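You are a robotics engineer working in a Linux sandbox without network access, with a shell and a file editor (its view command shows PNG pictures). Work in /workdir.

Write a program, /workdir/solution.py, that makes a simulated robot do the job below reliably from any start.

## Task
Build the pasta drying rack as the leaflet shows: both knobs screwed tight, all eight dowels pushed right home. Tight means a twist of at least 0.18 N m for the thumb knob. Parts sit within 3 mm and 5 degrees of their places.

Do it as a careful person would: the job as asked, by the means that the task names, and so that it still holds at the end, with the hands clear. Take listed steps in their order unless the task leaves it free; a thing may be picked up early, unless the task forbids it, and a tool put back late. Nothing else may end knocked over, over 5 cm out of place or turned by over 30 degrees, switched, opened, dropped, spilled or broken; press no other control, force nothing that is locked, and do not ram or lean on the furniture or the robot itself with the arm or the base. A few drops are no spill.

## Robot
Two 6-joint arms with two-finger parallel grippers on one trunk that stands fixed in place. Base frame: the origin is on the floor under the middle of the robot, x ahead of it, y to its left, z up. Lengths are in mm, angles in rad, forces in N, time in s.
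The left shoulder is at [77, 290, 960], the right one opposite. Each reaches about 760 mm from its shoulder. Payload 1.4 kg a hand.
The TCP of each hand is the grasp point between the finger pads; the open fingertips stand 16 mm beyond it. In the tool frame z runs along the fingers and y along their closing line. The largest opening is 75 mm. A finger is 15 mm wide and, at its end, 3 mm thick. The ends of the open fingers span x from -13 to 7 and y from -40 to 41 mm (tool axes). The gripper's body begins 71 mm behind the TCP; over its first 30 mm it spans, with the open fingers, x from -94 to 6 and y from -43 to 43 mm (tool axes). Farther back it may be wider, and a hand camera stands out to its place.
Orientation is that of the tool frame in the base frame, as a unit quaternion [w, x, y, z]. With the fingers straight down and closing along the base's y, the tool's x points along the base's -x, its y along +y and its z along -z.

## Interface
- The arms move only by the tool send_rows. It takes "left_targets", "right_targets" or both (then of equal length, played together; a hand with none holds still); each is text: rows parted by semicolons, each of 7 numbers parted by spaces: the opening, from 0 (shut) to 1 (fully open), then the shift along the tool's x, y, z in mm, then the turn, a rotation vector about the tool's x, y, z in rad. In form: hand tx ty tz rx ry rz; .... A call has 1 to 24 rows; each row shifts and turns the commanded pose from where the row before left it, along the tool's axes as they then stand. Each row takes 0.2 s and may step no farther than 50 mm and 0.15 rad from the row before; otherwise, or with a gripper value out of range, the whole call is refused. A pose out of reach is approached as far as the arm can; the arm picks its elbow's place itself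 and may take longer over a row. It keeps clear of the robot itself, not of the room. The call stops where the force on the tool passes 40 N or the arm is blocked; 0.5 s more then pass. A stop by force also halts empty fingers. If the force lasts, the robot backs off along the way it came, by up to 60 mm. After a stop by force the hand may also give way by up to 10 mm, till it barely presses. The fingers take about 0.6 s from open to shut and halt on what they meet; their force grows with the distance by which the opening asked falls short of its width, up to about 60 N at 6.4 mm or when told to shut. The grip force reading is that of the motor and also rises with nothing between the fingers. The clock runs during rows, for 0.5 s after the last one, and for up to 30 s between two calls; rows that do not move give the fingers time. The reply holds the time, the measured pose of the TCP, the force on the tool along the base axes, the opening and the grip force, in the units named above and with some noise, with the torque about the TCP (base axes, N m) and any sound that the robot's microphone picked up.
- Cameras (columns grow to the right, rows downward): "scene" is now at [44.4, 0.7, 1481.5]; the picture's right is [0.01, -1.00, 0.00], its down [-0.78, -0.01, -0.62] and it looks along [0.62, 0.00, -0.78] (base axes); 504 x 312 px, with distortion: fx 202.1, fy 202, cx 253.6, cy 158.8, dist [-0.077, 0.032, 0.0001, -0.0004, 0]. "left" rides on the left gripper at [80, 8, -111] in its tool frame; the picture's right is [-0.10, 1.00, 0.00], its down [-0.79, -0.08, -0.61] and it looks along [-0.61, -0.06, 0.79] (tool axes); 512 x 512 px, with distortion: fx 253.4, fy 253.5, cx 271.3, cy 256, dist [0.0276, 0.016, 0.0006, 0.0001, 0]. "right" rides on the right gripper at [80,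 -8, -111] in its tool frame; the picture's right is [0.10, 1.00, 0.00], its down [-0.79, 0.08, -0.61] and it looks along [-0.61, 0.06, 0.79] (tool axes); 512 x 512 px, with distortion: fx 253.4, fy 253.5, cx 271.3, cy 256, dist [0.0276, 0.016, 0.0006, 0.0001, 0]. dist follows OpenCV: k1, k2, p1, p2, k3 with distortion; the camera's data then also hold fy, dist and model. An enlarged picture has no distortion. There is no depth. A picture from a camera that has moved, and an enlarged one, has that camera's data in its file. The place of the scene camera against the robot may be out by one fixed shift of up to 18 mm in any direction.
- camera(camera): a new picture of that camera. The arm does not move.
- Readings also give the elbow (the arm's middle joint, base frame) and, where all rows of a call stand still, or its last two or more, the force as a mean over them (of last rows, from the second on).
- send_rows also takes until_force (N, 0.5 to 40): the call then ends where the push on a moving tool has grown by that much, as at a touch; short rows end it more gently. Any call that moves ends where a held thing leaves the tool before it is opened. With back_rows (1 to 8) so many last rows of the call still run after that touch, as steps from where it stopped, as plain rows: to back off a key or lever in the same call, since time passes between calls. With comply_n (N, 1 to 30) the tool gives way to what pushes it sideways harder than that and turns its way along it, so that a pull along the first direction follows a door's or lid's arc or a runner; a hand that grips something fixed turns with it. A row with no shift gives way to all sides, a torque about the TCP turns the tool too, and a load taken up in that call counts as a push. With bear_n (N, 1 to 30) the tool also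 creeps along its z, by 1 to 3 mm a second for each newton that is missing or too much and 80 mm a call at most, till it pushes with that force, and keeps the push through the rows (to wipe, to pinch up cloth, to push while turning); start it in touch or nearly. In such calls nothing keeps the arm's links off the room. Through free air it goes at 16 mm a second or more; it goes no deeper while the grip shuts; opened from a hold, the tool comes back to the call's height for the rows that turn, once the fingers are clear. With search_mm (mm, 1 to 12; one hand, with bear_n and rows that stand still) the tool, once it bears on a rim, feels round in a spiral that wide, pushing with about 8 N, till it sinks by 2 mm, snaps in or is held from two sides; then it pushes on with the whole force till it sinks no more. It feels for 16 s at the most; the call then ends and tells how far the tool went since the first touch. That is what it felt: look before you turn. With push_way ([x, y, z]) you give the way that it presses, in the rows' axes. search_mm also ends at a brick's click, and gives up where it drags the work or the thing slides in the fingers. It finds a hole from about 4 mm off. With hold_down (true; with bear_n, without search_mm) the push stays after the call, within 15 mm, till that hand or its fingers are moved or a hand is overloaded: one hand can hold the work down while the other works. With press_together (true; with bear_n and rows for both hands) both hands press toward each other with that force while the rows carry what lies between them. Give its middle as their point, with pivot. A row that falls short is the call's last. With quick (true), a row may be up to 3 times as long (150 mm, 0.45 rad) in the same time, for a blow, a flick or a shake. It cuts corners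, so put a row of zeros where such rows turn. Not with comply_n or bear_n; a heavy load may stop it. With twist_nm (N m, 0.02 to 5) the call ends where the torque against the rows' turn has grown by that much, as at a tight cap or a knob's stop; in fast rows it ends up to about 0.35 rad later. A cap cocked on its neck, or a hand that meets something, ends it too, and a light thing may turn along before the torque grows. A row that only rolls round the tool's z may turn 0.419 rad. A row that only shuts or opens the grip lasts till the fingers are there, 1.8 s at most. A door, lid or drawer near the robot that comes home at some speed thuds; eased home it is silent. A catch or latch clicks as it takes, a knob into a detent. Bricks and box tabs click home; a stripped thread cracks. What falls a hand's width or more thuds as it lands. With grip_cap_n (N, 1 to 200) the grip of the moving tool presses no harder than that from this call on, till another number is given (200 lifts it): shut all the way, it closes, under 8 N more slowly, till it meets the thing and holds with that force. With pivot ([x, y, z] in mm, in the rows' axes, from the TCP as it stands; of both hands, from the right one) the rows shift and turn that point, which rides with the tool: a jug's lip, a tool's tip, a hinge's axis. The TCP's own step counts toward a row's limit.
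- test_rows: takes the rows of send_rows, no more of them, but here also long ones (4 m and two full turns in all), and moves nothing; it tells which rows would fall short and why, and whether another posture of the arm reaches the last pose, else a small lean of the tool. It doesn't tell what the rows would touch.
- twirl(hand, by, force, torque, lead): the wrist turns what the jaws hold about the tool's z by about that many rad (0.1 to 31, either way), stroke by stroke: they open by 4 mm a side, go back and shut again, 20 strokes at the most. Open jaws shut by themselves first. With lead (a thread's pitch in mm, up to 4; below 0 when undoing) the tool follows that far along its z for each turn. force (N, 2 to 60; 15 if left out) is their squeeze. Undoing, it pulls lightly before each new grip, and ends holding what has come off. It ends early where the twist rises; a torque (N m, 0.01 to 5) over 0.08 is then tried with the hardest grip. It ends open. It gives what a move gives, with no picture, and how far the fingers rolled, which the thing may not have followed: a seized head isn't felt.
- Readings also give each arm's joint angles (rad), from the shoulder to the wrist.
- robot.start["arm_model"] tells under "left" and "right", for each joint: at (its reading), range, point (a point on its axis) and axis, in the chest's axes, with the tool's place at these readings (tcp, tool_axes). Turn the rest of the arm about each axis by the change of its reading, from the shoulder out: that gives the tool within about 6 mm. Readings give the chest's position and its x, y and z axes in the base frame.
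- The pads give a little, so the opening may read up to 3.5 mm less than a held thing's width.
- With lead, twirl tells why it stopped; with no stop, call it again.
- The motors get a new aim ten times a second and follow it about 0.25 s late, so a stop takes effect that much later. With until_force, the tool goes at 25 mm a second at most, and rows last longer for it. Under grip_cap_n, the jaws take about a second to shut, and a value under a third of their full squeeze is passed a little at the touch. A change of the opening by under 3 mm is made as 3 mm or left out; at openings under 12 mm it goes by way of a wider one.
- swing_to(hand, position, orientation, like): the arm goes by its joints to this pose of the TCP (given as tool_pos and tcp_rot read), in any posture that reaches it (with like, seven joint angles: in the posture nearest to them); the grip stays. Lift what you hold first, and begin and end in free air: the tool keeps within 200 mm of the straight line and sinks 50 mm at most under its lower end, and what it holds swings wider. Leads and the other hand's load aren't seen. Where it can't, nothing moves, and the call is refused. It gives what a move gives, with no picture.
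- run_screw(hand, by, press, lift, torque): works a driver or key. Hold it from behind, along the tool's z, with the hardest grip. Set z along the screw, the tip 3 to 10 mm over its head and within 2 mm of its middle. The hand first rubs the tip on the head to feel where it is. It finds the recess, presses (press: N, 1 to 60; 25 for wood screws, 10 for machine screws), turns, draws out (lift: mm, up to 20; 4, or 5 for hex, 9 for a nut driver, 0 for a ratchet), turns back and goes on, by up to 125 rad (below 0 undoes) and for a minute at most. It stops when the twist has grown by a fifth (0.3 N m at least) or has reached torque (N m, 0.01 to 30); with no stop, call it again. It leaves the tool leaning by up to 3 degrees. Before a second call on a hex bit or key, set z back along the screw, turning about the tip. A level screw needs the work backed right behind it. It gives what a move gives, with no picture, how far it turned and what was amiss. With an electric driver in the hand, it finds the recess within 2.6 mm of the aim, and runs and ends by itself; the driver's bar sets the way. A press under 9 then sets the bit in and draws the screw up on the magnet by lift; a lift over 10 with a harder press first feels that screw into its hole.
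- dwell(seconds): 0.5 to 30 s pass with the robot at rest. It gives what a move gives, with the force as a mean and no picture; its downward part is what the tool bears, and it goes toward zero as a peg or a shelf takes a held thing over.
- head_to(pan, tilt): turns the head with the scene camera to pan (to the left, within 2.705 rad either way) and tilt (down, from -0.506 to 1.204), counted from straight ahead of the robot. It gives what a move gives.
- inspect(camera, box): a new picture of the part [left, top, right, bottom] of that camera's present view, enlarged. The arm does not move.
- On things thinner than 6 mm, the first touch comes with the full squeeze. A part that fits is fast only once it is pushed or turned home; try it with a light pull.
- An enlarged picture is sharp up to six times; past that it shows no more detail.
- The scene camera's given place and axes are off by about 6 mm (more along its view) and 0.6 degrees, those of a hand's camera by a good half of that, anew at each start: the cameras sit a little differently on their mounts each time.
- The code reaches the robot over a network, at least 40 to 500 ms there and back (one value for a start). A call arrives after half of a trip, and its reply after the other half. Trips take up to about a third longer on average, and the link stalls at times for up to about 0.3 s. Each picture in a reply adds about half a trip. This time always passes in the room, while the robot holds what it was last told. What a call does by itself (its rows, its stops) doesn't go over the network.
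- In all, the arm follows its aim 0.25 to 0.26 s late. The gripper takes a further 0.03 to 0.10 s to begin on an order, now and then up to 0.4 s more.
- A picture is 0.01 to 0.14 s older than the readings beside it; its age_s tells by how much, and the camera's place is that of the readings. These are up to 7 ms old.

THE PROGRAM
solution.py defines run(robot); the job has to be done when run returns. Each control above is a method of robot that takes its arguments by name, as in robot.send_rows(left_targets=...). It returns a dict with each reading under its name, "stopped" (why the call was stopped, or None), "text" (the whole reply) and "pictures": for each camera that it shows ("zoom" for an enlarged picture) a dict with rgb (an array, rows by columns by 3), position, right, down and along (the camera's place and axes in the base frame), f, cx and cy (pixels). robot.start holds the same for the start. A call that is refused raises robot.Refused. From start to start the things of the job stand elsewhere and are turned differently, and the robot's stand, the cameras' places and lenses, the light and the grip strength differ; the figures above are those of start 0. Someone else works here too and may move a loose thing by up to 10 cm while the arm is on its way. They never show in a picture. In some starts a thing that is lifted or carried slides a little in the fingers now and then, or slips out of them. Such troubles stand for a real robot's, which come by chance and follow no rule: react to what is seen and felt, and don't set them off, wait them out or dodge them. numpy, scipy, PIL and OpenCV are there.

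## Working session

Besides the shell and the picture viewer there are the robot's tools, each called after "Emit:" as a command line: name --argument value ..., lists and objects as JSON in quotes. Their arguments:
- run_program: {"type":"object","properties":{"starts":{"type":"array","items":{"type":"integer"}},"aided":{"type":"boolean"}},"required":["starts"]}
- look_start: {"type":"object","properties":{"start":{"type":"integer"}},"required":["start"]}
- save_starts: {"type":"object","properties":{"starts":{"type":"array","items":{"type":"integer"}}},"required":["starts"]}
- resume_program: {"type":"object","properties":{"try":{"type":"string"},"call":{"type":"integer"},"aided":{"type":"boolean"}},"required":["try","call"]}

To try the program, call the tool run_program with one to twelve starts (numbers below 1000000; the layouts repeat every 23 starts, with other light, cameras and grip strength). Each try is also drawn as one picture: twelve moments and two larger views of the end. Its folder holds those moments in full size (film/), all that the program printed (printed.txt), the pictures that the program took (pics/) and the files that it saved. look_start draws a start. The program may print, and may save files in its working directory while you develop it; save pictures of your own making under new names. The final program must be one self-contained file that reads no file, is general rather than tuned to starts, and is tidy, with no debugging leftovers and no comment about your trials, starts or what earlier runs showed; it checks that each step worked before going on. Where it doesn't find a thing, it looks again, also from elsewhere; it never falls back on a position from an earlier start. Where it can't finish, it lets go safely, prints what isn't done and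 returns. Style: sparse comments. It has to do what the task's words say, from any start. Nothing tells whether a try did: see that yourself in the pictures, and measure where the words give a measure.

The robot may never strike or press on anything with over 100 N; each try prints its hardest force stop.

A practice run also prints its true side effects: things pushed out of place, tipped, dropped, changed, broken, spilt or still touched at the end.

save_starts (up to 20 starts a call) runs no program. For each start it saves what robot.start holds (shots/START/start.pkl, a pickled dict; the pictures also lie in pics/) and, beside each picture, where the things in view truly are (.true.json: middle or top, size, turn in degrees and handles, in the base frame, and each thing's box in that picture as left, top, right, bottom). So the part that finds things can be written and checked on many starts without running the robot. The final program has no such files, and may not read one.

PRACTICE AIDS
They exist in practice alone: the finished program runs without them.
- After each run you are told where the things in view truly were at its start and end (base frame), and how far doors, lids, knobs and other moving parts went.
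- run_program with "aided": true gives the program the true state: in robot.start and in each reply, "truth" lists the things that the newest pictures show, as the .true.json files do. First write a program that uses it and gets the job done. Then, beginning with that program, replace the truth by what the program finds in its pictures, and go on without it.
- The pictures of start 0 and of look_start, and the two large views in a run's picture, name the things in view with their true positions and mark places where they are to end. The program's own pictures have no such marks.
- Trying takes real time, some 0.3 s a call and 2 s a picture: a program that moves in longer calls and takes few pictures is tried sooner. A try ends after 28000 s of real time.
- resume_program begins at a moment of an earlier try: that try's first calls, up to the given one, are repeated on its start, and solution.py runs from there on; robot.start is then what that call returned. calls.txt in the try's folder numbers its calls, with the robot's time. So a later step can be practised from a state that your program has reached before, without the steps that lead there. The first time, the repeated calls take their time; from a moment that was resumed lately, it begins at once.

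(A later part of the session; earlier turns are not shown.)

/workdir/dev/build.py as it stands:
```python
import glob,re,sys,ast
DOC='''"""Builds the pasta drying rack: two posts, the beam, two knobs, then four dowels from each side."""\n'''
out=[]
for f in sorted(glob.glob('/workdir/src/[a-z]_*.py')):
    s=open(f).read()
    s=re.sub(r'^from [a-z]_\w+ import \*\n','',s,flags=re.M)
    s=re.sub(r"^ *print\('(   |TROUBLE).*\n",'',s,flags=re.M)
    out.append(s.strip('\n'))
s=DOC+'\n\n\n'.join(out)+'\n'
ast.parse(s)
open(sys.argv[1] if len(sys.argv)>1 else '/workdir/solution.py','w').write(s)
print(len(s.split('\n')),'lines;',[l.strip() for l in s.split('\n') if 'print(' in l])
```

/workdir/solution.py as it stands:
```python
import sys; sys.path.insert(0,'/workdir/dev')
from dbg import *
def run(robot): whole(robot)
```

Emit:
run_program --starts '[230,240,247,246,241,252,236,231,238,243,244,248]' --aided true

```text
start 230: the program ran to its end; ended at 1491 s after 1355 calls; force stops 0; side effects: none; picture: runs/057_start230/film.png
truly, at the start (base frame, mm): pasta rack foot middle [495.0, 1.0, 762.0], turned -88.0 degrees; pasta rack post middle [683.0, -113.0, 864.0], turned -90.0 degrees; pasta rack post middle [683.0, -193.0, 864.0], turned -90.0 degrees; pasta rack beam middle [471.0, 155.0, 767.0], turned 78.0 degrees; drying dowel middle [464.0, 315.0, 766.0], turned -179.0 degrees; drying dowel middle [504.0, 315.0, 766.0], turned -179.0 degrees; drying dowel middle [544.0, 316.0, 766.0], turned -179.0 degrees; drying dowel middle [584.0, 316.0, 766.0], turned -179.0 degrees; drying dowel middle [469.0, -285.0, 766.0], turned -180.0 degrees; drying dowel middle [509.0, -285.0, 766.0], turned -180.0 degrees; drying dowel middle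 [549.0, -284.0, 766.0], turned -180.0 degrees; drying dowel middle [589.0, -284.0, 766.0], turned -180.0 degrees; thumb knob middle [621.0, -136.0, 760.0], turned -23.0 degrees; thumb knob middle [432.0, -150.0, 760.0], turned -31.0 degrees; blue work board middle [581.0, 16.0, 754.0], turned -90.0 degrees
truly, at the end (base frame, mm): pasta rack foot middle [494.0, 3.0, 762.0], turned -89.0 degrees; pasta rack post middle [394.0, 0.0, 866.0], turned -91.0 degrees; pasta rack post middle [594.0, 5.0, 866.0], turned -91.0 degrees; pasta rack beam middle [493.0, 2.0, 957.0], turned 91.0 degrees; drying dowel middle [554.0, 81.0, 954.0], turned 180.0 degrees; drying dowel middle [513.0, 80.0, 955.0], turned 176.0 degrees; drying dowel middle [470.0, 79.0, 954.0], turned 176.0 degrees; drying dowel middle [428.0, 78.0, 955.0], turned 176.0 degrees; drying dowel middle [558.0, -74.0, 955.0], turned 6.0 degrees; drying dowel middle [516.0, -75.0, 954.0], turned 7.0 degrees; drying dowel middle [474.0, -75.0, 955.0], turned 7.0 degrees; drying dowel middle [432.0, -76.0, 955.0], turned 94.0 degrees; thumb knob middle [394.0, 0.0, 980.0], turned 177.0 degrees; thumb knob middle [594.0, 5.0, 980.0], turned -153.0 degrees
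TROUBLE the rack is not where it should be
The rack is built; the knobs took 0.38 and 0.40 N m.
FINISHED call 1354 t 1481.2
FINISHED truth lean [-1. -1.] knobs z [980.0, 980.0] side [-0.1  0.8 -0.2 -0.2  0.2  0.2  0.2  0.2] out [ 1.  0.  1.  1.  1.  1. -0. -0.] z [-3. -2. -3. -2. -2. -3. -2. -2.]

start 240: the program ran to its end; ended at 1470 s after 1298 calls; force stops 0; side effects: none; picture: runs/057_start240/film.png
truly, at the start (base frame, mm): pasta rack foot middle [558.0, -25.0, 762.0], turned -88.0 degrees; pasta rack post middle [642.0, -153.0, 864.0], turned -88.0 degrees; pasta rack post middle [644.0, -233.0, 864.0], turned -88.0 degrees; pasta rack beam middle [499.0, 114.0, 767.0], turned 93.0 degrees; drying dowel middle [414.0, 270.0, 766.0], turned -178.0 degrees; drying dowel middle [454.0, 272.0, 766.0], turned -178.0 degrees; drying dowel middle [494.0, 273.0, 766.0], turned -178.0 degrees; drying dowel middle [534.0, 274.0, 766.0], turned -178.0 degrees; drying dowel middle [432.0, -329.0, 766.0], turned -178.0 degrees; drying dowel middle [472.0, -328.0, 766.0], turned -178.0 degrees; drying dowel middle [512.0, -327.0, 766.0], turned -178.0 degrees; drying dowel middle [552.0, -326.0, 766.0], turned -178.0 degrees; thumb knob middle [553.0, -131.0, 760.0], turned 80.0 degrees; thumb knob middle [373.0, -111.0, 757.0], turned -97.0 degrees
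truly, at the end (base frame, mm): pasta rack foot middle [463.0, -10.0, 762.0], turned -91.0 degrees; pasta rack post middle [563.0, -11.0, 866.0], turned -92.0 degrees; pasta rack post middle [363.0, -8.0, 866.0], turned -93.0 degrees; pasta rack beam middle [463.0, -10.0, 957.0], turned 89.0 degrees; drying dowel middle [526.0, 66.0, 955.0], turned 177.0 degrees; drying dowel middle [484.0, 67.0, 955.0], turned 175.0 degrees; drying dowel middle [442.0, 67.0, 955.0], turned 175.0 degrees; drying dowel middle [401.0, 68.0, 955.0], turned 92.0 degrees; drying dowel middle [524.0, -88.0, 955.0], turned 4.0 degrees; drying dowel middle [483.0, -88.0, 955.0], turned 5.0 degrees; drying dowel middle [440.0, -87.0, 955.0], turned 8.0 degrees; drying dowel middle [398.0, -87.0, 955.0], turned 105.0 degrees; thumb knob middle [563.0, -11.0, 980.0], turned -59.0 degrees; thumb knob middle [363.0, -8.0, 980.0], turned -160.0 degrees
The rack is built; the knobs took 0.34 and 0.41 N m.
FINISHED call 1297 t 1460.3
FINISHED truth lean [0. 0.] knobs z [980.0, 980.0] side [-0.9 -0.9 -0.9  0.1 -1.1 -0.1 -1.1 -1.1] out [-0.  0. -0.  0.  0.  1.  0.  1.] z [-2. -2. -2. -2. -2. -2. -2. -2.]

start 247: the program ran to its end; ended at 2425 s after 2174 calls; force stops 0; side effects: pasta beam is still touched; picture: runs/057_start247/film.png
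truly, at the start (base frame, mm): pasta rack foot middle [518.0, 87.0, 762.0], turned -103.0 degrees; pasta rack post middle [646.0, -51.0, 864.0], turned -91.0 degrees; pasta rack post middle [645.0, -131.0, 864.0], turned -91.0 degrees; pasta rack beam middle [569.0, 235.0, 767.0], turned -91.0 degrees; drying dowel middle [436.0, 382.0, 766.0], turned 179.0 degrees; drying dowel middle [476.0, 382.0, 766.0], turned 179.0 degrees; drying dowel middle [516.0, 381.0, 766.0], turned 179.0 degrees; drying dowel middle [556.0, 381.0, 766.0], turned 179.0 degrees; drying dowel middle [429.0, -218.0, 766.0], turned 179.0 degrees; drying dowel middle [469.0, -218.0, 766.0], turned 179.0 degrees; drying dowel middle [509.0, -219.0, 766.0], turned 179.0 degrees; drying dowel middle [549.0, -219.0, 766.0], turned 179.0 degrees; thumb knob middle [563.0, -88.0, 760.0], turned 27.0 degrees; thumb knob middle [410.0, -38.0, 760.0], turned -175.0 degrees; yellow t-shirt middle [660.0, -497.0, 772.0], its own corners (two of the hem, then the upper outer ends) [[665.0, -576.0, 741.0], [656.0, -504.0, 741.0], [759.0, -448.0, 741.0], [584.0, -552.0, 741.0]], the middle of its top edge [683.0, -413.0, 745.0], 20% lying open
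truly, at the end (base frame, mm): pasta rack foot middle [497.0, 74.0, 762.0], turned -92.0 degrees; pasta rack post middle [597.0, 70.0, 866.0], turned -91.0 degrees; pasta rack post middle [398.0, 77.0, 866.0], turned -3.0 degrees; pasta rack beam middle [455.0, 75.0, 994.0], turned -93.0 degrees; drying dowel middle [436.0, 382.0, 766.0], turned 179.0 degrees; drying dowel middle [476.0, 382.0, 766.0], turned 179.0 degrees; drying dowel middle [516.0, 381.0, 766.0], turned 179.0 degrees; drying dowel middle [556.0, 381.0, 766.0], turned 179.0 degrees; drying dowel middle [509.0, -219.0, 766.0], turned 179.0 degrees; drying dowel middle [549.0, -219.0, 766.0], turned 179.0 degrees; thumb knob middle [563.0, -88.0, 760.0], turned 27.0 degrees; blue work board middle [547.0, 81.0, 754.0], turned -91.0 degrees; pasta rack leaflet middle [840.0, 293.0, 873.0], turned -93.0 degrees
TROUBLE the beam would not go in
TROUBLE the beam would not go in
TROUBLE the beam would not go in
TROUBLE the beam would not go in
TROUBLE the beam would not go in
TROUBLE the beam would not go in
Traceback (most recent call last):

start 246: the program ran to its end; ended at 1447 s after 1070 calls; force stops 0; side effects: pasta knob is still touched; pasta knob does not stay where it was left; picture: runs/057_start246/film.png
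truly, at the start (base frame, mm): pasta rack foot middle [561.0, -14.0, 762.0], turned -90.0 degrees; pasta rack post middle [641.0, -143.0, 864.0], turned -90.0 degrees; pasta rack post middle [641.0, -223.0, 864.0], turned -90.0 degrees; pasta rack beam middle [450.0, 131.0, 767.0], turned 74.0 degrees; drying dowel middle [426.0, 286.0, 766.0], turned -180.0 degrees; drying dowel middle [466.0, 286.0, 766.0], turned -180.0 degrees; drying dowel middle [506.0, 286.0, 766.0], turned -180.0 degrees; drying dowel middle [546.0, 286.0, 766.0], turned -180.0 degrees; drying dowel middle [427.0, -314.0, 766.0], turned -180.0 degrees; drying dowel middle [467.0, -314.0, 766.0], turned -180.0 degrees; drying dowel middle [507.0, -314.0, 766.0], turned -180.0 degrees; drying dowel middle [547.0, -314.0, 766.0], turned -180.0 degrees; thumb knob middle [539.0, -116.0, 760.0], turned 31.0 degrees; thumb knob middle [400.0, -175.0, 760.0], turned -119.0 degrees
truly, at the end (base frame, mm): pasta rack foot middle [521.0, -14.0, 762.0], turned -91.0 degrees; pasta rack post middle [621.0, -15.0, 866.0], turned -90.0 degrees; pasta rack post middle [421.0, -13.0, 866.0], turned -90.0 degrees; pasta rack beam middle [521.0, -14.0, 957.0], turned 89.0 degrees; drying dowel middle [426.0, 286.0, 766.0], turned -180.0 degrees; drying dowel middle [466.0, 286.0, 766.0], turned -180.0 degrees; drying dowel middle [506.0, 286.0, 766.0], turned -180.0 degrees; drying dowel middle [546.0, 286.0, 766.0], turned -180.0 degrees; drying dowel middle [427.0, -314.0, 766.0], turned -180.0 degrees; drying dowel middle [467.0, -314.0, 766.0], turned -180.0 degrees; drying dowel middle [507.0, -314.0, 766.0], turned -180.0 degrees; drying dowel middle [547.0, -314.0, 766.0], turned -180.0 degrees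; thumb knob middle [539.0, -116.0, 760.0], turned 31.0 degrees; thumb knob middle [508.0, -160.0, 1057.0], turned -8.0 degrees; blue work board middle [541.0, -14.0, 754.0], turned -90.0 degrees
TROUBLE the knob could not be taken in a way that suits its place
TROUBLE the knob could not be taken in a way that suits its place
TROUBLE the knob could not be taken in a way that suits its place
TROUBLE no clear way for the right arm
TROUBLE the knob could not be taken in a way that suits its place
TROUBLE the knob could not be taken in a way that suits its place
Traceback (most recent call last):

start 241: the program ran to its end; ended at 1513 s after 1402 calls; force stops 0; side effects: none; picture: runs/057_start241/film.png
truly, at the start (base frame, mm): pasta rack foot middle [569.0, -42.0, 762.0], turned -91.0 degrees; pasta rack post middle [647.0, -173.0, 864.0], turned -91.0 degrees; pasta rack post middle [646.0, -253.0, 864.0], turned -91.0 degrees; pasta rack beam middle [571.0, 113.0, 767.0], turned -91.0 degrees; drying dowel middle [438.0, 260.0, 766.0], turned 179.0 degrees; drying dowel middle [478.0, 260.0, 766.0], turned 179.0 degrees; drying dowel middle [518.0, 259.0, 766.0], turned 179.0 degrees; drying dowel middle [558.0, 259.0, 766.0], turned 179.0 degrees; drying dowel middle [429.0, -340.0, 766.0], turned 179.0 degrees; drying dowel middle [469.0, -340.0, 766.0], turned 179.0 degrees; drying dowel middle [509.0, -341.0, 766.0], turned 179.0 degrees; drying dowel middle [549.0, -341.0, 766.0], turned 179.0 degrees; thumb knob middle [552.0, -162.0, 760.0], turned 15.0 degrees; thumb knob middle [396.0, -127.0, 760.0], turned -130.0 degrees; blue work board middle [549.0, -41.0, 754.0], turned -91.0 degrees
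truly, at the end (base frame, mm): pasta rack foot middle [478.0, -26.0, 762.0], turned -94.0 degrees; pasta rack post middle [577.0, -33.0, 866.0], turned -96.0 degrees; pasta rack post middle [378.0, -19.0, 866.0], turned -95.0 degrees; pasta rack beam middle [477.0, -26.0, 957.0], turned -94.0 degrees; drying dowel middle [545.0, 47.0, 954.0], turned 174.0 degrees; drying dowel middle [503.0, 50.0, 955.0], turned 171.0 degrees; drying dowel middle [461.0, 52.0, 955.0], turned 171.0 degrees; drying dowel middle [420.0, 55.0, 955.0], turned 88.0 degrees; drying dowel middle [535.0, -108.0, 955.0], turned 1.0 degrees; drying dowel middle [493.0, -105.0, 955.0], turned 1.0 degrees; drying dowel middle [451.0, -102.0, 955.0], turned 52.0 degrees; drying dowel middle [409.0, -99.0, 955.0], turned 1.0 degrees; thumb knob middle [378.0, -19.0, 980.0], turned -102.0 degrees; thumb knob middle [577.0, -33.0, 980.0], turned 93.0 degrees
The rack is built; the knobs took 0.36 and 0.34 N m.
FINISHED call 1401 t 1503.9
FINISHED truth lean [-1.  0.] knobs z [980.0, 980.0] side [ 0.3  0.2  0.1  1.   0.1 -0.1 -0.2 -0.3] out [ 0.  0. -0.  0.  1.  1.  0.  0.] z [-3. -2. -2. -2. -2. -2. -2. -2.]

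start 252: the program ran to its end; ended at 1433 s after 1260 calls; force stops 0; side effects: none; picture: runs/057_start252/film.png
truly, at the start (base frame, mm): pasta rack foot middle [465.0, -41.0, 762.0], turned -89.0 degrees; pasta rack post middle [547.0, -169.0, 864.0], turned -89.0 degrees; pasta rack post middle [549.0, -249.0, 864.0], turned -89.0 degrees; pasta rack beam middle [421.0, 109.0, 767.0], turned 90.0 degrees; drying dowel middle [326.0, 257.0, 766.0], turned -179.0 degrees; drying dowel middle [366.0, 258.0, 766.0], turned -179.0 degrees; drying dowel middle [406.0, 258.0, 766.0], turned -179.0 degrees; drying dowel middle [446.0, 259.0, 766.0], turned -179.0 degrees; drying dowel middle [335.0, -343.0, 766.0], turned -179.0 degrees; drying dowel middle [375.0, -342.0, 766.0], turned -179.0 degrees; drying dowel middle [415.0, -341.0, 766.0], turned -179.0 degrees; drying dowel middle [455.0, -341.0, 766.0], turned -179.0 degrees; thumb knob middle [461.0, -149.0, 760.0], turned 89.0 degrees; thumb knob middle [367.0, -182.0, 760.0], turned -89.0 degrees; blue work board middle [445.0, -41.0, 754.0], turned -89.0 degrees
truly, at the end (base frame, mm): pasta rack foot middle [417.0, -18.0, 762.0], turned -87.0 degrees; pasta rack post middle [317.0, -22.0, 866.0], turned 1.0 degrees; pasta rack post middle [516.0, -13.0, 866.0], turned -89.0 degrees; pasta rack beam middle [416.0, -18.0, 957.0], turned 93.0 degrees; drying dowel middle [476.0, 63.0, 955.0], turned 178.0 degrees; drying dowel middle [433.0, 60.0, 955.0], turned 178.0 degrees; drying dowel middle [391.0, 58.0, 955.0], turned 178.0 degrees; drying dowel middle [350.0, 56.0, 955.0], turned 107.0 degrees; drying dowel middle [483.0, -92.0, 955.0], turned 8.0 degrees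; drying dowel middle [442.0, -94.0, 955.0], turned 91.0 degrees; drying dowel middle [399.0, -96.0, 955.0], turned 90.0 degrees; drying dowel middle [356.0, -98.0, 955.0], turned 7.0 degrees; thumb knob middle [317.0, -22.0, 980.0], turned -31.0 degrees; thumb knob middle [516.0, -13.0, 980.0], turned 157.0 degrees; yellow t-shirt middle [560.0, -597.0, 772.0], its own corners (two of the hem, then the upper outer ends) [[565.0, -676.0, 741.0], [556.0, -604.0, 741.0], [659.0, -548.0, 741.0], [484.0, -652.0, 741.0]], the middle of its top edge [583.0, -513.0, 745.0], 20% lying open; checked towel middle [574.0, 520.0, 764.0], its own corners [[472.0, 606.0, 745.0], [549.0, 526.0, 741.0], [693.0, 528.0, 741.0], [608.0, 412.0, 742.0]], 16% lying open
TROUBLE the beam is not where it was
The rack is built; the knobs took 0.34 and 0.41 N m.
FINISHED call 1259 t 1423.7
FINISHED truth lean [-1.  0.] knobs z [980.0, 980.0] side [ 0.5 -0.6 -0.7  0.3  0.7  1.7  0.6 -0.4] out [ 1.  0.  0. -0. -0.  0.  0.  0.] z [-2. -2. -2. -2. -2. -2. -2. -2.]

start 236: the program ran to its end; ended at 1551 s after 1382 calls; force stops 0; side effects: none; picture: runs/057_start236/film.png
truly, at the start (base frame, mm): pasta rack foot middle [466.0, 126.0, 762.0], turned 106.0 degrees; pasta rack post middle [580.0, -44.0, 864.0], turned -91.0 degrees; pasta rack post middle [578.0, -124.0, 864.0], turned -91.0 degrees; pasta rack beam middle [469.0, 266.0, 767.0], turned 92.0 degrees; drying dowel middle [372.0, 390.0, 766.0], turned 179.0 degrees; drying dowel middle [412.0, 389.0, 766.0], turned 179.0 degrees; drying dowel middle [452.0, 389.0, 766.0], turned 179.0 degrees; drying dowel middle [492.0, 388.0, 766.0], turned 179.0 degrees; drying dowel middle [362.0, -210.0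, 766.0], turned 179.0 degrees; drying dowel middle [402.0, -211.0, 766.0], turned 179.0 degrees; drying dowel middle [442.0, -211.0, 766.0], turned 179.0 degrees; drying dowel middle [482.0, -212.0, 766.0], turned 179.0 degrees; thumb knob middle [524.0, -63.0, 760.0], turned -65.0 degrees; thumb knob middle [341.0, -67.0, 760.0], turned 37.0 degrees; blue work board middle [482.0, 88.0, 754.0], turned -91.0 degrees
truly, at the end (base frame, mm): pasta rack foot middle [452.0, 80.0, 762.0], turned 91.0 degrees; pasta rack post middle [552.0, 82.0, 866.0], turned -90.0 degrees; pasta rack post middle [352.0, 78.0, 866.0], turned -90.0 degrees; pasta rack beam middle [452.0, 80.0, 957.0], turned 92.0 degrees; drying dowel middle [513.0, 159.0, 954.0], turned 176.0 degrees; drying dowel middle [471.0, 158.0, 955.0], turned 176.0 degrees; drying dowel middle [429.0, 157.0, 955.0], turned 92.0 degrees; drying dowel middle [386.0, 155.0, 955.0], turned 177.0 degrees; drying dowel middle [518.0, 4.0, 955.0], turned 6.0 degrees; drying dowel middle [476.0, 3.0, 955.0], turned 7.0 degrees; drying dowel middle [433.0, 2.0, 955.0], turned 7.0 degrees; drying dowel middle [392.0, 1.0, 955.0], turned 93.0 degrees; thumb knob middle [352.0, 78.0, 980.0], turned -160.0 degrees; thumb knob middle [552.0, 82.0, 980.0], turned -110.0 degrees; yellow t-shirt middle [610.0, -497.0, 772.0], its own corners (two of the hem, then the upper outer ends) [[615.0, -576.0, 741.0], [606.0, -504.0, 741.0], [709.0, -448.0, 741.0], [534.0, -552.0, 741.0]], the middle of its top edge [633.0, -413.0, 745.0], 20% lying open; checked towel middle [625.0, 620.0, 764.0], its own corners [[522.0, 706.0, 745.0], [599.0, 626.0, 741.0], [743.0, 628.0, 741.0], [659.0, 512.0, 742.0]], 16% lying open
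  [251] STOPPED stopped in row 5 (left hand): the held thing left the tool; the commanded pose is now the measured one
TROUBLE the beam slipped out of the fingers
The rack is built; the knobs took 0.39 and 0.33 N m.
FINISHED call 1381 t 1541.3
FINISHED truth lean [0. 0.] knobs z [980.0, 980.0] side [-0.4 -0.4 -0.5 -1.5  1.5  1.5  0.4  1.4] out [ 1.  1.  0. -1.  0.  0.  1.  1.] z [-3. -2. -2. -2. -2. -2. -2. -2.]

start 231: the program ran to its end; ended at 1853 s after 1289 calls; force stops 0; side effects: none; picture: runs/057_start231/film.png
truly, at the start (base frame, mm): pasta rack foot middle [526.0, 108.0, 762.0], turned -90.0 degrees; pasta rack post middle [606.0, -22.0, 864.0], turned -90.0 degrees; pasta rack post middle [606.0, -102.0, 864.0], turned -90.0 degrees; pasta rack beam middle [525.0, 263.0, 767.0], turned -90.0 degrees; drying dowel middle [390.0, 408.0, 766.0], turned -180.0 degrees; drying dowel middle [430.0, 408.0, 766.0], turned -180.0 degrees; drying dowel middle [470.0, 408.0, 766.0], turned -180.0 degrees; drying dowel middle [510.0, 408.0, 766.0], turned -180.0 degrees; drying dowel middle [391.0, -192.0, 766.0], turned -180.0 degrees; drying dowel middle [431.0, -192.0, 766.0], turned -180.0 degrees; drying dowel middle [471.0, -192.0, 766.0], turned -180.0 degrees; drying dowel middle [511.0, -192.0, 766.0], turned -180.0 degrees; thumb knob middle [542.0, -51.0, 760.0], turned -103.0 degrees; thumb knob middle [386.0, 14.0, 760.0], turned -91.0 degrees; blue work board middle [506.0, 108.0, 754.0], turned -90.0 degrees
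truly, at the end (base frame, mm): pasta rack foot middle [462.0, 121.0, 762.0], turned -91.0 degrees; pasta rack post middle [562.0, 120.0, 866.0], turned -92.0 degrees; pasta rack post middle [362.0, 123.0, 866.0], turned -92.0 degrees; pasta rack beam middle [462.0, 122.0, 957.0], turned -91.0 degrees; drying dowel middle [526.0, 198.0, 954.0], turned 177.0 degrees; drying dowel middle [485.0, 199.0, 954.0], turned 174.0 degrees; drying dowel middle [442.0, 199.0, 955.0], turned 174.0 degrees; drying dowel middle [401.0, 200.0, 954.0], turned 174.0 degrees; drying dowel middle [525.0, 44.0, 955.0], turned 4.0 degrees; drying dowel middle [482.0, 44.0, 954.0], turned 5.0 degrees; drying dowel middle [440.0, 45.0, 955.0], turned 4.0 degrees; drying dowel middle [398.0, 45.0, 955.0], turned 6.0 degrees; thumb knob middle [362.0, 123.0, 980.0], turned 160.0 degrees; thumb knob middle [562.0, 120.0, 980.0], turned 115.0 degrees; yellow t-shirt middle [610.0, -447.0, 772.0], its own corners (two of the hem, then the upper outer ends) [[615.0, -526.0, 741.0], [606.0, -454.0, 741.0], [709.0, -398.0, 741.0], [534.0, -502.0, 741.0]], the middle of its top edge [633.0, -363.0, 745.0], 20% lying open
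The rack is built; the knobs took 0.33 and 0.40 N m.
FINISHED call 1288 t 1841.6
FINISHED truth lean [0. 1.] knobs z [980.0, 980.0] side [-0.   0.9 -0.1  0.9  1.1  0.1  0.1  0.1] out [-0.  0. -0.  0.  0.  1.  0.  1.] z [-3. -3. -2. -3. -2. -3. -2. -2.]

start 238: the program ran to its end; ended at 1925 s after 1388 calls; force stops 0; side effects: none; picture: runs/057_start238/film.png
truly, at the start (base frame, mm): pasta rack foot middle [436.0, 90.0, 762.0], turned 80.0 degrees; pasta rack post middle [592.0, -51.0, 864.0], turned -89.0 degrees; pasta rack post middle [594.0, -131.0, 864.0], turned -89.0 degrees; pasta rack beam middle [505.0, 232.0, 767.0], turned -89.0 degrees; drying dowel middle [366.0, 374.0, 766.0], turned -179.0 degrees; drying dowel middle [406.0, 375.0, 766.0], turned -179.0 degrees; drying dowel middle [446.0, 376.0, 766.0], turned -179.0 degrees; drying dowel middle [486.0, 377.0, 766.0], turned -179.0 degrees; drying dowel middle [381.0, -226.0, 766.0], turned -179.0 degrees; drying dowel middle [421.0, -225.0, 766.0], turned -179.0 degrees; drying dowel middle [461.0, -224.0, 766.0], turned -179.0 degrees; drying dowel middle [501.0, -223.0, 766.0], turned -179.0 degrees; thumb knob middle [483.0, -98.0, 760.0], turned -112.0 degrees; thumb knob middle [347.0, -65.0, 760.0], turned 54.0 degrees; blue work board middle [489.0, 77.0, 754.0], turned -89.0 degrees
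truly, at the end (base frame, mm): pasta rack foot middle [423.0, 70.0, 762.0], turned 93.0 degrees; pasta rack post middle [523.0, 76.0, 866.0], turned -88.0 degrees; pasta rack post middle [324.0, 64.0, 866.0], turned -88.0 degrees; pasta rack beam middle [424.0, 70.0, 957.0], turned -86.0 degrees; drying dowel middle [482.0, 151.0, 954.0], turned 178.0 degrees; drying dowel middle [440.0, 148.0, 955.0], turned 179.0 degrees; drying dowel middle [398.0, 146.0, 954.0], turned 179.0 degrees; drying dowel middle [357.0, 143.0, 954.0], turned 178.0 degrees; drying dowel middle [492.0, -3.0, 955.0], turned 9.0 degrees; drying dowel middle [449.0, -6.0, 955.0], turned 50.0 degrees; drying dowel middle [408.0, -9.0, 955.0], turned 48.0 degrees; drying dowel middle [366.0, -12.0, 955.0], turned 12.0 degrees; thumb knob middle [324.0, 64.0, 980.0], turned 165.0 degrees; thumb knob middle [523.0, 76.0, 980.0], turned -113.0 degrees; yellow t-shirt middle [610.0, -497.0, 772.0], its own corners (two of the hem, then the upper outer ends) [[615.0, -576.0, 741.0], [606.0, -504.0, 741.0], [709.0, -448.0, 741.0], [534.0, -552.0, 741.0]], the middle of its top edge [633.0, -413.0, 745.0], 20% lying open; checked towel middle [625.0, 620.0, 764.0], its own corners [[522.0, 706.0, 745.0], [599.0, 626.0, 741.0], [743.0, 628.0, 741.0], [659.0, 512.0, 742.0]], 16% lying open
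The rack is built; the knobs took 0.38 and 0.33 N m.
FINISHED call 1387 t 1913.3
FINISHED truth lean [1. 0.] knobs z [980.0, 980.0] side [ 0.3  0.2  0.2  1.1 -0.1 -1.2 -0.3 -0.4] out [-0. -0.  1.  0.  0.  1.  1.  1.] z [-3. -2. -3. -3. -2. -2. -2. -2.]

start 243: the program ran to its end; ended at 1653 s after 1361 calls; force stops 0; side effects: none; picture: runs/057_start243/film.png
truly, at the start (base frame, mm): pasta rack foot middle [451.0, 9.0, 762.0], turned -92.0 degrees; pasta rack post middle [526.0, -124.0, 864.0], turned -92.0 degrees; pasta rack post middle [523.0, -204.0, 864.0], turned -92.0 degrees; pasta rack beam middle [459.0, 115.0, 767.0], turned 86.0 degrees; drying dowel middle [329.0, 314.0, 766.0], turned 178.0 degrees; drying dowel middle [369.0, 313.0, 766.0], turned 178.0 degrees; drying dowel middle [408.0, 311.0, 766.0], turned 178.0 degrees; drying dowel middle [448.0, 310.0, 766.0], turned 178.0 degrees; drying dowel middle [304.0, -285.0, 766.0], turned 178.0 degrees; drying dowel middle [344.0, -287.0, 766.0], turned 178.0 degrees; drying dowel middle [384.0, -288.0, 766.0], turned 178.0 degrees; drying dowel middle [424.0, -290.0, 766.0], turned 178.0 degrees; thumb knob middle [439.0, -108.0, 760.0], turned -166.0 degrees; thumb knob middle [296.0, -95.0, 760.0], turned -53.0 degrees; blue work board middle [431.0, 10.0, 754.0], turned -92.0 degrees; yellow t-shirt middle [560.0, -547.0, 772.0], its own corners (two of the hem, then the upper outer ends) [[565.0, -626.0, 741.0], [556.0, -554.0, 741.0], [659.0, -498.0, 741.0], [484.0, -602.0, 741.0]], the middle of its top edge [583.0, -463.0, 745.0], 20% lying open
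truly, at the end (base frame, mm): pasta rack foot middle [422.0, -3.0, 762.0], turned -96.0 degrees; pasta rack post middle [322.0, 8.0, 866.0], turned -8.0 degrees; pasta rack post middle [521.0, -13.0, 866.0], turned -98.0 degrees; pasta rack beam middle [421.0, -3.0, 957.0], turned 84.0 degrees; drying dowel middle [493.0, 68.0, 954.0], turned 168.0 degrees; drying dowel middle [452.0, 72.0, 954.0], turned 168.0 degrees; drying dowel middle [409.0, 77.0, 954.0], turned 168.0 degrees; drying dowel middle [367.0, 81.0, 955.0], turned 169.0 degrees; drying dowel middle [475.0, -86.0, 955.0], turned -2.0 degrees; drying dowel middle [434.0, -82.0, 955.0], turned 82.0 degrees; drying dowel middle [392.0, -77.0, 955.0], turned 65.0 degrees; drying dowel middle [351.0, -73.0, 955.0], turned 84.0 degrees; thumb knob middle [322.0, 8.0, 980.0], turned 72.0 degrees; thumb knob middle [521.0, -13.0, 980.0], turned 91.0 degrees; yellow t-shirt middle [560.0, -547.0, 772.0], its own corners (two of the hem, then the upper outer ends) [[565.0, -626.0, 741.0], [556.0, -554.0, 741.0], [659.0, -498.0, 741.0], [484.0, -602.0, 741.0]], the middle of its top edge [583.0, -463.0, 745.0], 20% lying open; checked towel middle [575.0, 570.0, 764.0], its own corners [[472.0, 656.0, 745.0], [549.0, 576.0, 741.0], [693.0, 578.0, 741.0], [609.0, 462.0, 742.0]], 16% lying open
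TROUBLE the beam is not where it was
The rack is built; the knobs took 0.39 and 0.37 N m.
FINISHED call 1360 t 1642.7
FINISHED truth lean [-1.  0.] knobs z [980.0, 980.0] side [ 0.9  1.7  0.4  0.2 -0.3  0.5  0.2  1. ] out [ 1.  1.  1.  1. -0.  0. -0.  0.] z [-3. -3. -3. -2. -2. -2. -2. -2.]

start 244: the program ran to its end; ended at 1856 s after 1216 calls; force stops 0; side effects: none; picture: runs/057_start244/film.png
truly, at the start (base frame, mm): pasta rack foot middle [516.0, -36.0, 762.0], turned -90.0 degrees; pasta rack post middle [596.0, -166.0, 864.0], turned -90.0 degrees; pasta rack post middle [596.0, -246.0, 864.0], turned -90.0 degrees; pasta rack beam middle [516.0, 119.0, 767.0], turned -90.0 degrees; drying dowel middle [381.0, 264.0, 766.0], turned -180.0 degrees; drying dowel middle [421.0, 264.0, 766.0], turned -180.0 degrees; drying dowel middle [461.0, 264.0, 766.0], turned -180.0 degrees; drying dowel middle [501.0, 264.0, 766.0], turned -180.0 degrees; drying dowel middle [381.0, -336.0, 766.0], turned -180.0 degrees; drying dowel middle [421.0, -336.0, 766.0], turned -180.0 degrees; drying dowel middle [461.0, -336.0, 766.0], turned -180.0 degrees; drying dowel middle [501.0, -336.0, 766.0], turned -180.0 degrees; thumb knob middle [486.0, -176.0, 760.0], turned -90.0 degrees; thumb knob middle [341.0, -147.0, 760.0], turned -151.0 degrees; blue work board middle [496.0, -36.0, 754.0], turned -90.0 degrees; checked towel middle [624.0, 520.0, 764.0], its own corners [[522.0, 606.0, 745.0], [599.0, 526.0, 741.0], [743.0, 528.0, 741.0], [658.0, 412.0, 742.0]], 16% lying open
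truly, at the end (base frame, mm): pasta rack foot middle [412.0, -22.0, 762.0], turned -97.0 degrees; pasta rack post middle [313.0, -9.0, 866.0], turned -9.0 degrees; pasta rack post middle [511.0, -35.0, 866.0], turned -99.0 degrees; pasta rack beam middle [413.0, -22.0, 957.0], turned -97.0 degrees; drying dowel middle [485.0, 47.0, 955.0], turned 168.0 degrees; drying dowel middle [444.0, 52.0, 955.0], turned 167.0 degrees; drying dowel middle [402.0, 58.0, 955.0], turned 88.0 degrees; drying dowel middle [360.0, 63.0, 955.0], turned 85.0 degrees; drying dowel middle [466.0, -106.0, 955.0], turned 81.0 degrees; drying dowel middle [425.0, -101.0, 955.0], turned 81.0 degrees; drying dowel middle [382.0, -96.0, 955.0], turned 68.0 degrees; drying dowel middle [341.0, -91.0, 955.0], turned -2.0 degrees; thumb knob middle [313.0, -9.0, 980.0], turned 161.0 degrees; thumb knob middle [511.0, -35.0, 980.0], turned -11.0 degrees; checked towel middle [624.0, 520.0, 764.0], its own corners [[522.0, 606.0, 745.0], [599.0, 526.0, 741.0], [743.0, 528.0, 741.0], [658.0, 412.0, 742.0]], 16% lying open; yellow t-shirt middle [610.0, -597.0, 772.0], its own corners (two of the hem, then the upper outer ends) [[615.0, -676.0, 741.0], [606.0, -604.0, 741.0], [709.0, -548.0, 741.0], [534.0, -652.0, 741.0]], the middle of its top edge [633.0, -513.0, 745.0], 20% lying open
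The rack is built; the knobs took 0.44 and 0.33 N m.
FINISHED call 1215 t 1844.3
FINISHED truth lean [1. 0.] knobs z [980.0, 980.0] side [ 0.2  0.9  0.5  0.2 -0.3  0.4 -0.9 -0.2] out [ 0.  0.  1.  1.  0. -0.  0.  0.] z [-2. -2. -2. -2. -2. -2. -2. -2.]

start 248: the program ran to its end; ended at 2113 s after 1923 calls; force stops 0; side effects: none; picture: runs/057_start248/film.png
truly, at the start (base frame, mm): pasta rack foot middle [533.0, 8.0, 762.0], turned -87.0 degrees; pasta rack post middle [592.0, -159.0, 864.0], turned -90.0 degrees; pasta rack post middle [593.0, -239.0, 864.0], turned -90.0 degrees; pasta rack beam middle [413.0, 148.0, 767.0], turned -87.0 degrees; drying dowel middle [375.0, 270.0, 766.0], turned -180.0 degrees; drying dowel middle [415.0, 270.0, 766.0], turned -180.0 degrees; drying dowel middle [455.0, 270.0, 766.0], turned -180.0 degrees; drying dowel middle [495.0, 271.0, 766.0], turned -180.0 degrees; drying dowel middle [378.0, -330.0, 766.0], turned -180.0 degrees; drying dowel middle [418.0, -330.0, 766.0], turned -180.0 degrees; drying dowel middle [458.0, -330.0, 766.0], turned -180.0 degrees; drying dowel middle [498.0, -329.0, 766.0], turned -180.0 degrees; thumb knob middle [524.0, -200.0, 760.0], turned -137.0 degrees; thumb knob middle [346.0, -157.0, 760.0], turned -175.0 degrees; blue work board middle [492.0, -29.0, 754.0], turned -90.0 degrees
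truly, at the end (base frame, mm): pasta rack foot middle [509.0, -37.0, 762.0], turned -93.0 degrees; pasta rack post middle [609.0, -41.0, 866.0], turned -94.0 degrees; pasta rack post middle [409.0, -32.0, 866.0], turned -95.0 degrees; pasta rack beam middle [509.0, -37.0, 957.0], turned -92.0 degrees; drying dowel middle [575.0, 38.0, 954.0], turned 176.0 degrees; drying dowel middle [533.0, 40.0, 954.0], turned 176.0 degrees; drying dowel middle [491.0, 41.0, 955.0], turned 173.0 degrees; drying dowel middle [449.0, 43.0, 955.0], turned 173.0 degrees; drying dowel middle [569.0, -117.0, 955.0], turned 3.0 degrees; drying dowel middle [526.0, -115.0, 955.0], turned 2.0 degrees; drying dowel middle [484.0, -113.0, 955.0], turned 3.0 degrees; drying dowel middle [442.0, -112.0, 955.0], turned 7.0 degrees; thumb knob middle [409.0, -32.0, 980.0], turned 118.0 degrees; thumb knob middle [609.0, -41.0, 980.0], turned 81.0 degrees; checked towel middle [624.0, 520.0, 764.0], its own corners [[522.0, 606.0, 745.0], [599.0, 526.0, 741.0], [743.0, 528.0, 741.0], [658.0, 412.0, 742.0]], 16% lying open; yellow t-shirt middle [610.0, -597.0, 772.0], its own corners (two of the hem, then the upper outer ends) [[615.0, -676.0, 741.0], [606.0, -604.0, 741.0], [709.0, -548.0, 741.0], [534.0, -652.0, 741.0]], the middle of its top edge [633.0, -513.0, 745.0], 20% lying open
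TROUBLE the post would not go in
TROUBLE the post would not go home
The rack is built; the knobs took 0.42 and 0.37 N m.
FINISHED call 1922 t 2102.9
FINISHED truth lean [0. 0.] knobs z [980.0, 980.0] side [ 0.2  0.1  0.1  0.1 -0.1 -1.1 -1.2 -1.2] out [ 0.  1.  0.  1.  1.  0. -0.  0.] z [-3. -3. -2. -2. -2. -2. -2. -2.]
```

```bash
cd /workdir; python3 dev/build.py >/dev/null; cd runs/057_start247; grep -n "STEP\|TROUBLE\|   at \|plan\|fetch\|lay down\|pass on" log.txt | head -50
```

```text
107:STEP set_post [] call 84 t 104 real 213
108:   plan right post [ 639.48 -134.89  752.86] [ -3.   0. 142.] [ 0.82  0.   -0.57] 5
196:STEP confirm [] call 158 t 214 real 333
206:STEP set_post [] call 160 t 214 real 340
207:   plan right post [641.22 -54.75 752.65] [ -3.   0. 142.] [ 0.95  0.   -0.31] 1
292:STEP confirm [] call 234 t 307 real 445
302:STEP set_beam [] call 236 t 307 real 448
303:   plan left beam [566.09 232.38 767.84] [-5.  0.  6.] [ 0.62  0.   -0.79] 0
307:   plan left beam [565.55 246.63 768.2 ] [-5.  0.  6.] [ 0.62  0.   -0.79] 0
620:   at enter:151 < set_beam:235 < step:89 call 557
621:TROUBLE the beam would not go in
622:STEP recover [] call 557 t 668 real 818
649:STEP set_beam [] call 582 t 683 real 841
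650:   plan left beam [276.41 480.04 993.15] [-5.28  0.01  6.62] [ 0.62  0.   -0.79] 0
964:   at enter:151 < set_beam:235 < step:89 call 894
965:TROUBLE the beam would not go in
966:STEP recover [] call 894 t 1032 real 1189
992:STEP set_beam [] call 918 t 1045 real 1213
993:   plan left beam [276.54 480.   992.09] [-5.64  0.02  6.67] [ 0.62  0.   -0.79] 0
1304:   at enter:151 < set_beam:235 < step:89 call 1219
1305:TROUBLE the beam would not go in
1306:STEP recover [] call 1219 t 1386 real 1562
1332:STEP set_beam [] call 1243 t 1399 real 1597
1333:   plan left beam [267.02 480.71 995.23] [ 3.95 -0.03  6.58] [ 0.62  0.   -0.79] 0
1648:   at enter:151 < set_beam:235 < step:89 call 1542
1649:TROUBLE the beam would not go in
1650:STEP recover [] call 1542 t 1739 real 1921
1676:STEP set_beam [] call 1566 t 1752 real 1942
1677:   plan left beam [255.14 483.84 998.54] [15.38  0.04  6.91] [ 0.62  0.   -0.78] 0
1988:   at enter:151 < set_beam:235 < step:89 call 1861
1989:TROUBLE the beam would not go in
1990:STEP recover [] call 1861 t 2085 real 2208
2014:STEP set_beam [] call 1883 t 2096 real 2227
2015:   plan left beam [255.57 482.5  997.54] [15.25  0.03  6.59] [ 0.63 -0.   -0.77] 0
2323:   at enter:151 < set_beam:235 < step:89 call 2174
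2324:TROUBLE the beam would not go in
```

```bash
cd /workdir/runs/057_start246; grep -n "STEP\|TROUBLE\|   at \|plan\|fetch\|lay down\|pass on" log.txt | head -90 | cut -c1-170
```

```text
107:STEP set_post [] call 78 t 84 real 210
108:   plan right post [ 638.26 -224.01  753.53] [ -3.   0. 142.] [ 0.82  0.   -0.57] 4
192:STEP confirm [] call 150 t 170 real 313
202:STEP set_post [] call 152 t 170 real 316
203:   plan right post [ 639.11 -143.81  753.17] [ -3.   0. 142.] [ 0.82  0.   -0.57] 1
282:STEP confirm [] call 220 t 246 real 415
292:STEP set_beam [] call 223 t 246 real 424
293:   plan left beam [448.09 132.3  767.98] [-25.   0.   6.] [ 0.77  0.   -0.64] 0
425:STEP confirm [] call 360 t 382 real 609
435:STEP set_knob [] call 364 t 383 real 619
436:   fetch right knob 12 [-1.46  0.   19.77] [ 0.34  0.   -0.94]
443:   pass on right knob [ 415.72  -36.44 1153.34] [1.37 0.   3.24] [-0.34  0.    0.94]
449:   pass on left knob [ 408.94   -3.61 1162.95] [-2.    0.   10.46] [ 0.5   0.   -0.87]
455:   pass on right knob [ 316.83 -185.88  965.4 ] [3.06 0.   4.43] [-0.77  0.    0.64]
461:   pass on left knob [336.65  92.27 941.81] [-2.57  0.   10.06] [ 0.64  0.   -0.77]
467:   pass on right knob [ 338.92  -31.42 1024.47] [2.   0.   3.54] [-0.5   0.    0.87]
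473:   pass on left knob [ 407.23  185.37 1138.36] [-2.    0.   10.46] [ 0.5   0.   -0.87]
479:   pass on right knob [ 401.16    5.66 1167.19] [1.37 0.   3.24] [-0.34  0.    0.94]
482:   at bring:56 < start_knob:242 < set_knob:360 < step:89 call 477
483:TROUBLE the knob could not be taken in a way that suits its place
484:STEP recover [] call 477 t 577 real 766
505:STEP set_knob [] call 495 t 582 real 780
509:   pass on left knob [ 368.36  -32.39 1125.43] [-2.    0.   10.46] [ 0.5   0.   -0.87]
515:   pass on right knob [ 503.93  195.92 1172.5 ] [2.   0.   3.54] [-0.5   0.    0.87]
521:   pass on left knob [ 429.72  185.55 1157.54] [-3.63  0.   15.29] [ 0.5   0.   -0.87]
527:   pass on right knob [ 419.81 -183.61 1072.69] [3.06 0.   4.43] [-0.77  0.    0.64]
533:   pass on left knob [ 421.39  179.39 1081.45] [-5.02  0.   14.54] [ 0.64  0.   -0.77]
539:   pass on right knob [ 388.66  -15.48 1061.78] [2.   0.   3.54] [-0.5   0.    0.87]
545:   pass on left knob [ 294.68   51.86 1168.42] [-2.    0.   10.46] [ 0.5   0.   -0.87]
551:   pass on right knob [325.26 -92.58 995.2 ] [3.06 0.   4.43] [-0.77  0.    0.64]
554:   at bring:56 < start_knob:242 < set_knob:360 < step:89 call 613
555:TROUBLE the knob could not be taken in a way that suits its place
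556:STEP recover [] call 613 t 781 real 936
577:STEP set_knob [] call 631 t 787 real 952
581:   pass on left knob [ 313.01  -68.44 1189.79] [-2.    0.   10.46] [ 0.5   0.   -0.87]
587:   pass on right knob [ 302.72 -101.43 1195.97] [2.57 0.   3.94] [-0.64  0.    0.77]
593:   pass on left knob [ 386.84    4.63 1162.61] [-2.57  0.   10.06] [ 0.64  0.   -0.77]
599:   pass on right knob [ 396.12  112.55 1137.07] [2.   0.   3.54] [-0.5   0.    0.87]
605:   pass on left knob [ 477.55 -183.88 1097.88] [-2.57  0.   10.06] [ 0.64  0.   -0.77]
611:   pass on right knob [309.98 132.08 953.68] [2.   0.   3.54] [-0.5   0.    0.87]
617:   pass on left knob [ 348.52  -91.23 1083.23] [-2.57  0.   10.06] [ 0.64  0.   -0.77]
623:   pass on right knob [ 363.32  185.64 1077.08] [2.57 0.   3.94] [-0.64  0.    0.77]
626:   at bring:56 < start_knob:242 < set_knob:360 < step:89 call 755
627:TROUBLE the knob could not be taken in a way that suits its place
628:STEP recover [] call 755 t 993 real 1138
649:STEP set_knob [] call 773 t 998 real 1161
653:   pass on left knob [ 336.92   79.23 1193.4 ] [-2.    0.   10.46] [ 0.5   0.   -0.87]
659:   pass on right knob [ 431.4    35.15 1079.2 ] [2.57 0.   3.94] [-0.64  0.    0.77]
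665:   pass on left knob [320.78  26.16 983.81] [-2.57  0.   10.06] [ 0.64  0.   -0.77]
666:   at route:99 < route:98 < travel:222 < pass_on:208 < regrip:182 call 804
667:TROUBLE no clear way for the right arm
668:STEP recover [] call 804 t 1054 real 1219
689:STEP set_knob [] call 822 t 1064 real 1239
693:   pass on left knob [ 376.37   54.38 1176.46] [-2.57  0.   10.06] [ 0.64  0.   -0.77]
699:   pass on right knob [ 314.95  203.26 1047.58] [2.57 0.   3.94] [-0.64  0.    0.77]
705:   pass on left knob [ 401.88  -39.01 1164.78] [-2.57  0.   10.06] [ 0.64  0.   -0.77]
711:   pass on right knob [ 452.69 -152.4  1198.23] [2.   0.   3.54] [-0.5   0.    0.87]
717:   pass on left knob [ 472.11  -19.52 1132.78] [-3.63  0.   15.29] [ 0.5   0.   -0.87]
723:   pass on right knob [ 336.49  -92.38 1197.94] [1.37 0.   3.24] [-0.34  0.    0.94]
729:   pass on left knob [ 429.72 -109.36 1177.04] [-3.06  0.    9.57] [ 0.77  0.   -0.64]
735:   pass on right knob [ 310.14  134.11 1005.84] [3.06 0.   4.43] [-0.77  0.    0.64]
738:   at bring:56 < start_knob:242 < set_knob:360 < step:89 call 940
739:TROUBLE the knob could not be taken in a way that suits its place
740:STEP recover [] call 940 t 1256 real 1395
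761:STEP set_knob [] call 958 t 1261 real 1409
765:   pass on left knob [ 438.17 -188.72 1047.45] [-2.57  0.   10.06] [ 0.64  0.   -0.77]
771:   pass on right knob [ 460.59 -143.58 1106.67] [2.57 0.   3.94] [-0.64  0.    0.77]
777:   pass on left knob [ 412.4  -113.84 1133.44] [-2.57  0.   10.06] [ 0.64  0.   -0.77]
783:   pass on right knob [ 428.91   49.51 1172.07] [2.57 0.   3.94] [-0.64  0.    0.77]
789:   pass on left knob [ 321.94  155.09 1066.97] [-2.57  0.   10.06] [ 0.64  0.   -0.77]
795:   pass on right knob [ 394.86   94.78 1128.46] [2.57 0.   3.94] [-0.64  0.    0.77]
801:   pass on left knob [ 372.79   52.46 1100.76] [-2.    0.   10.46] [ 0.5   0.   -0.87]
807:   pass on right knob [ 507.03 -154.03 1059.94] [3.06 0.   4.43] [-0.77  0.    0.64]
810:   at bring:56 < start_knob:242 < set_knob:360 < step:89 call 1070
811:TROUBLE the knob could not be taken in a way that suits its place
```

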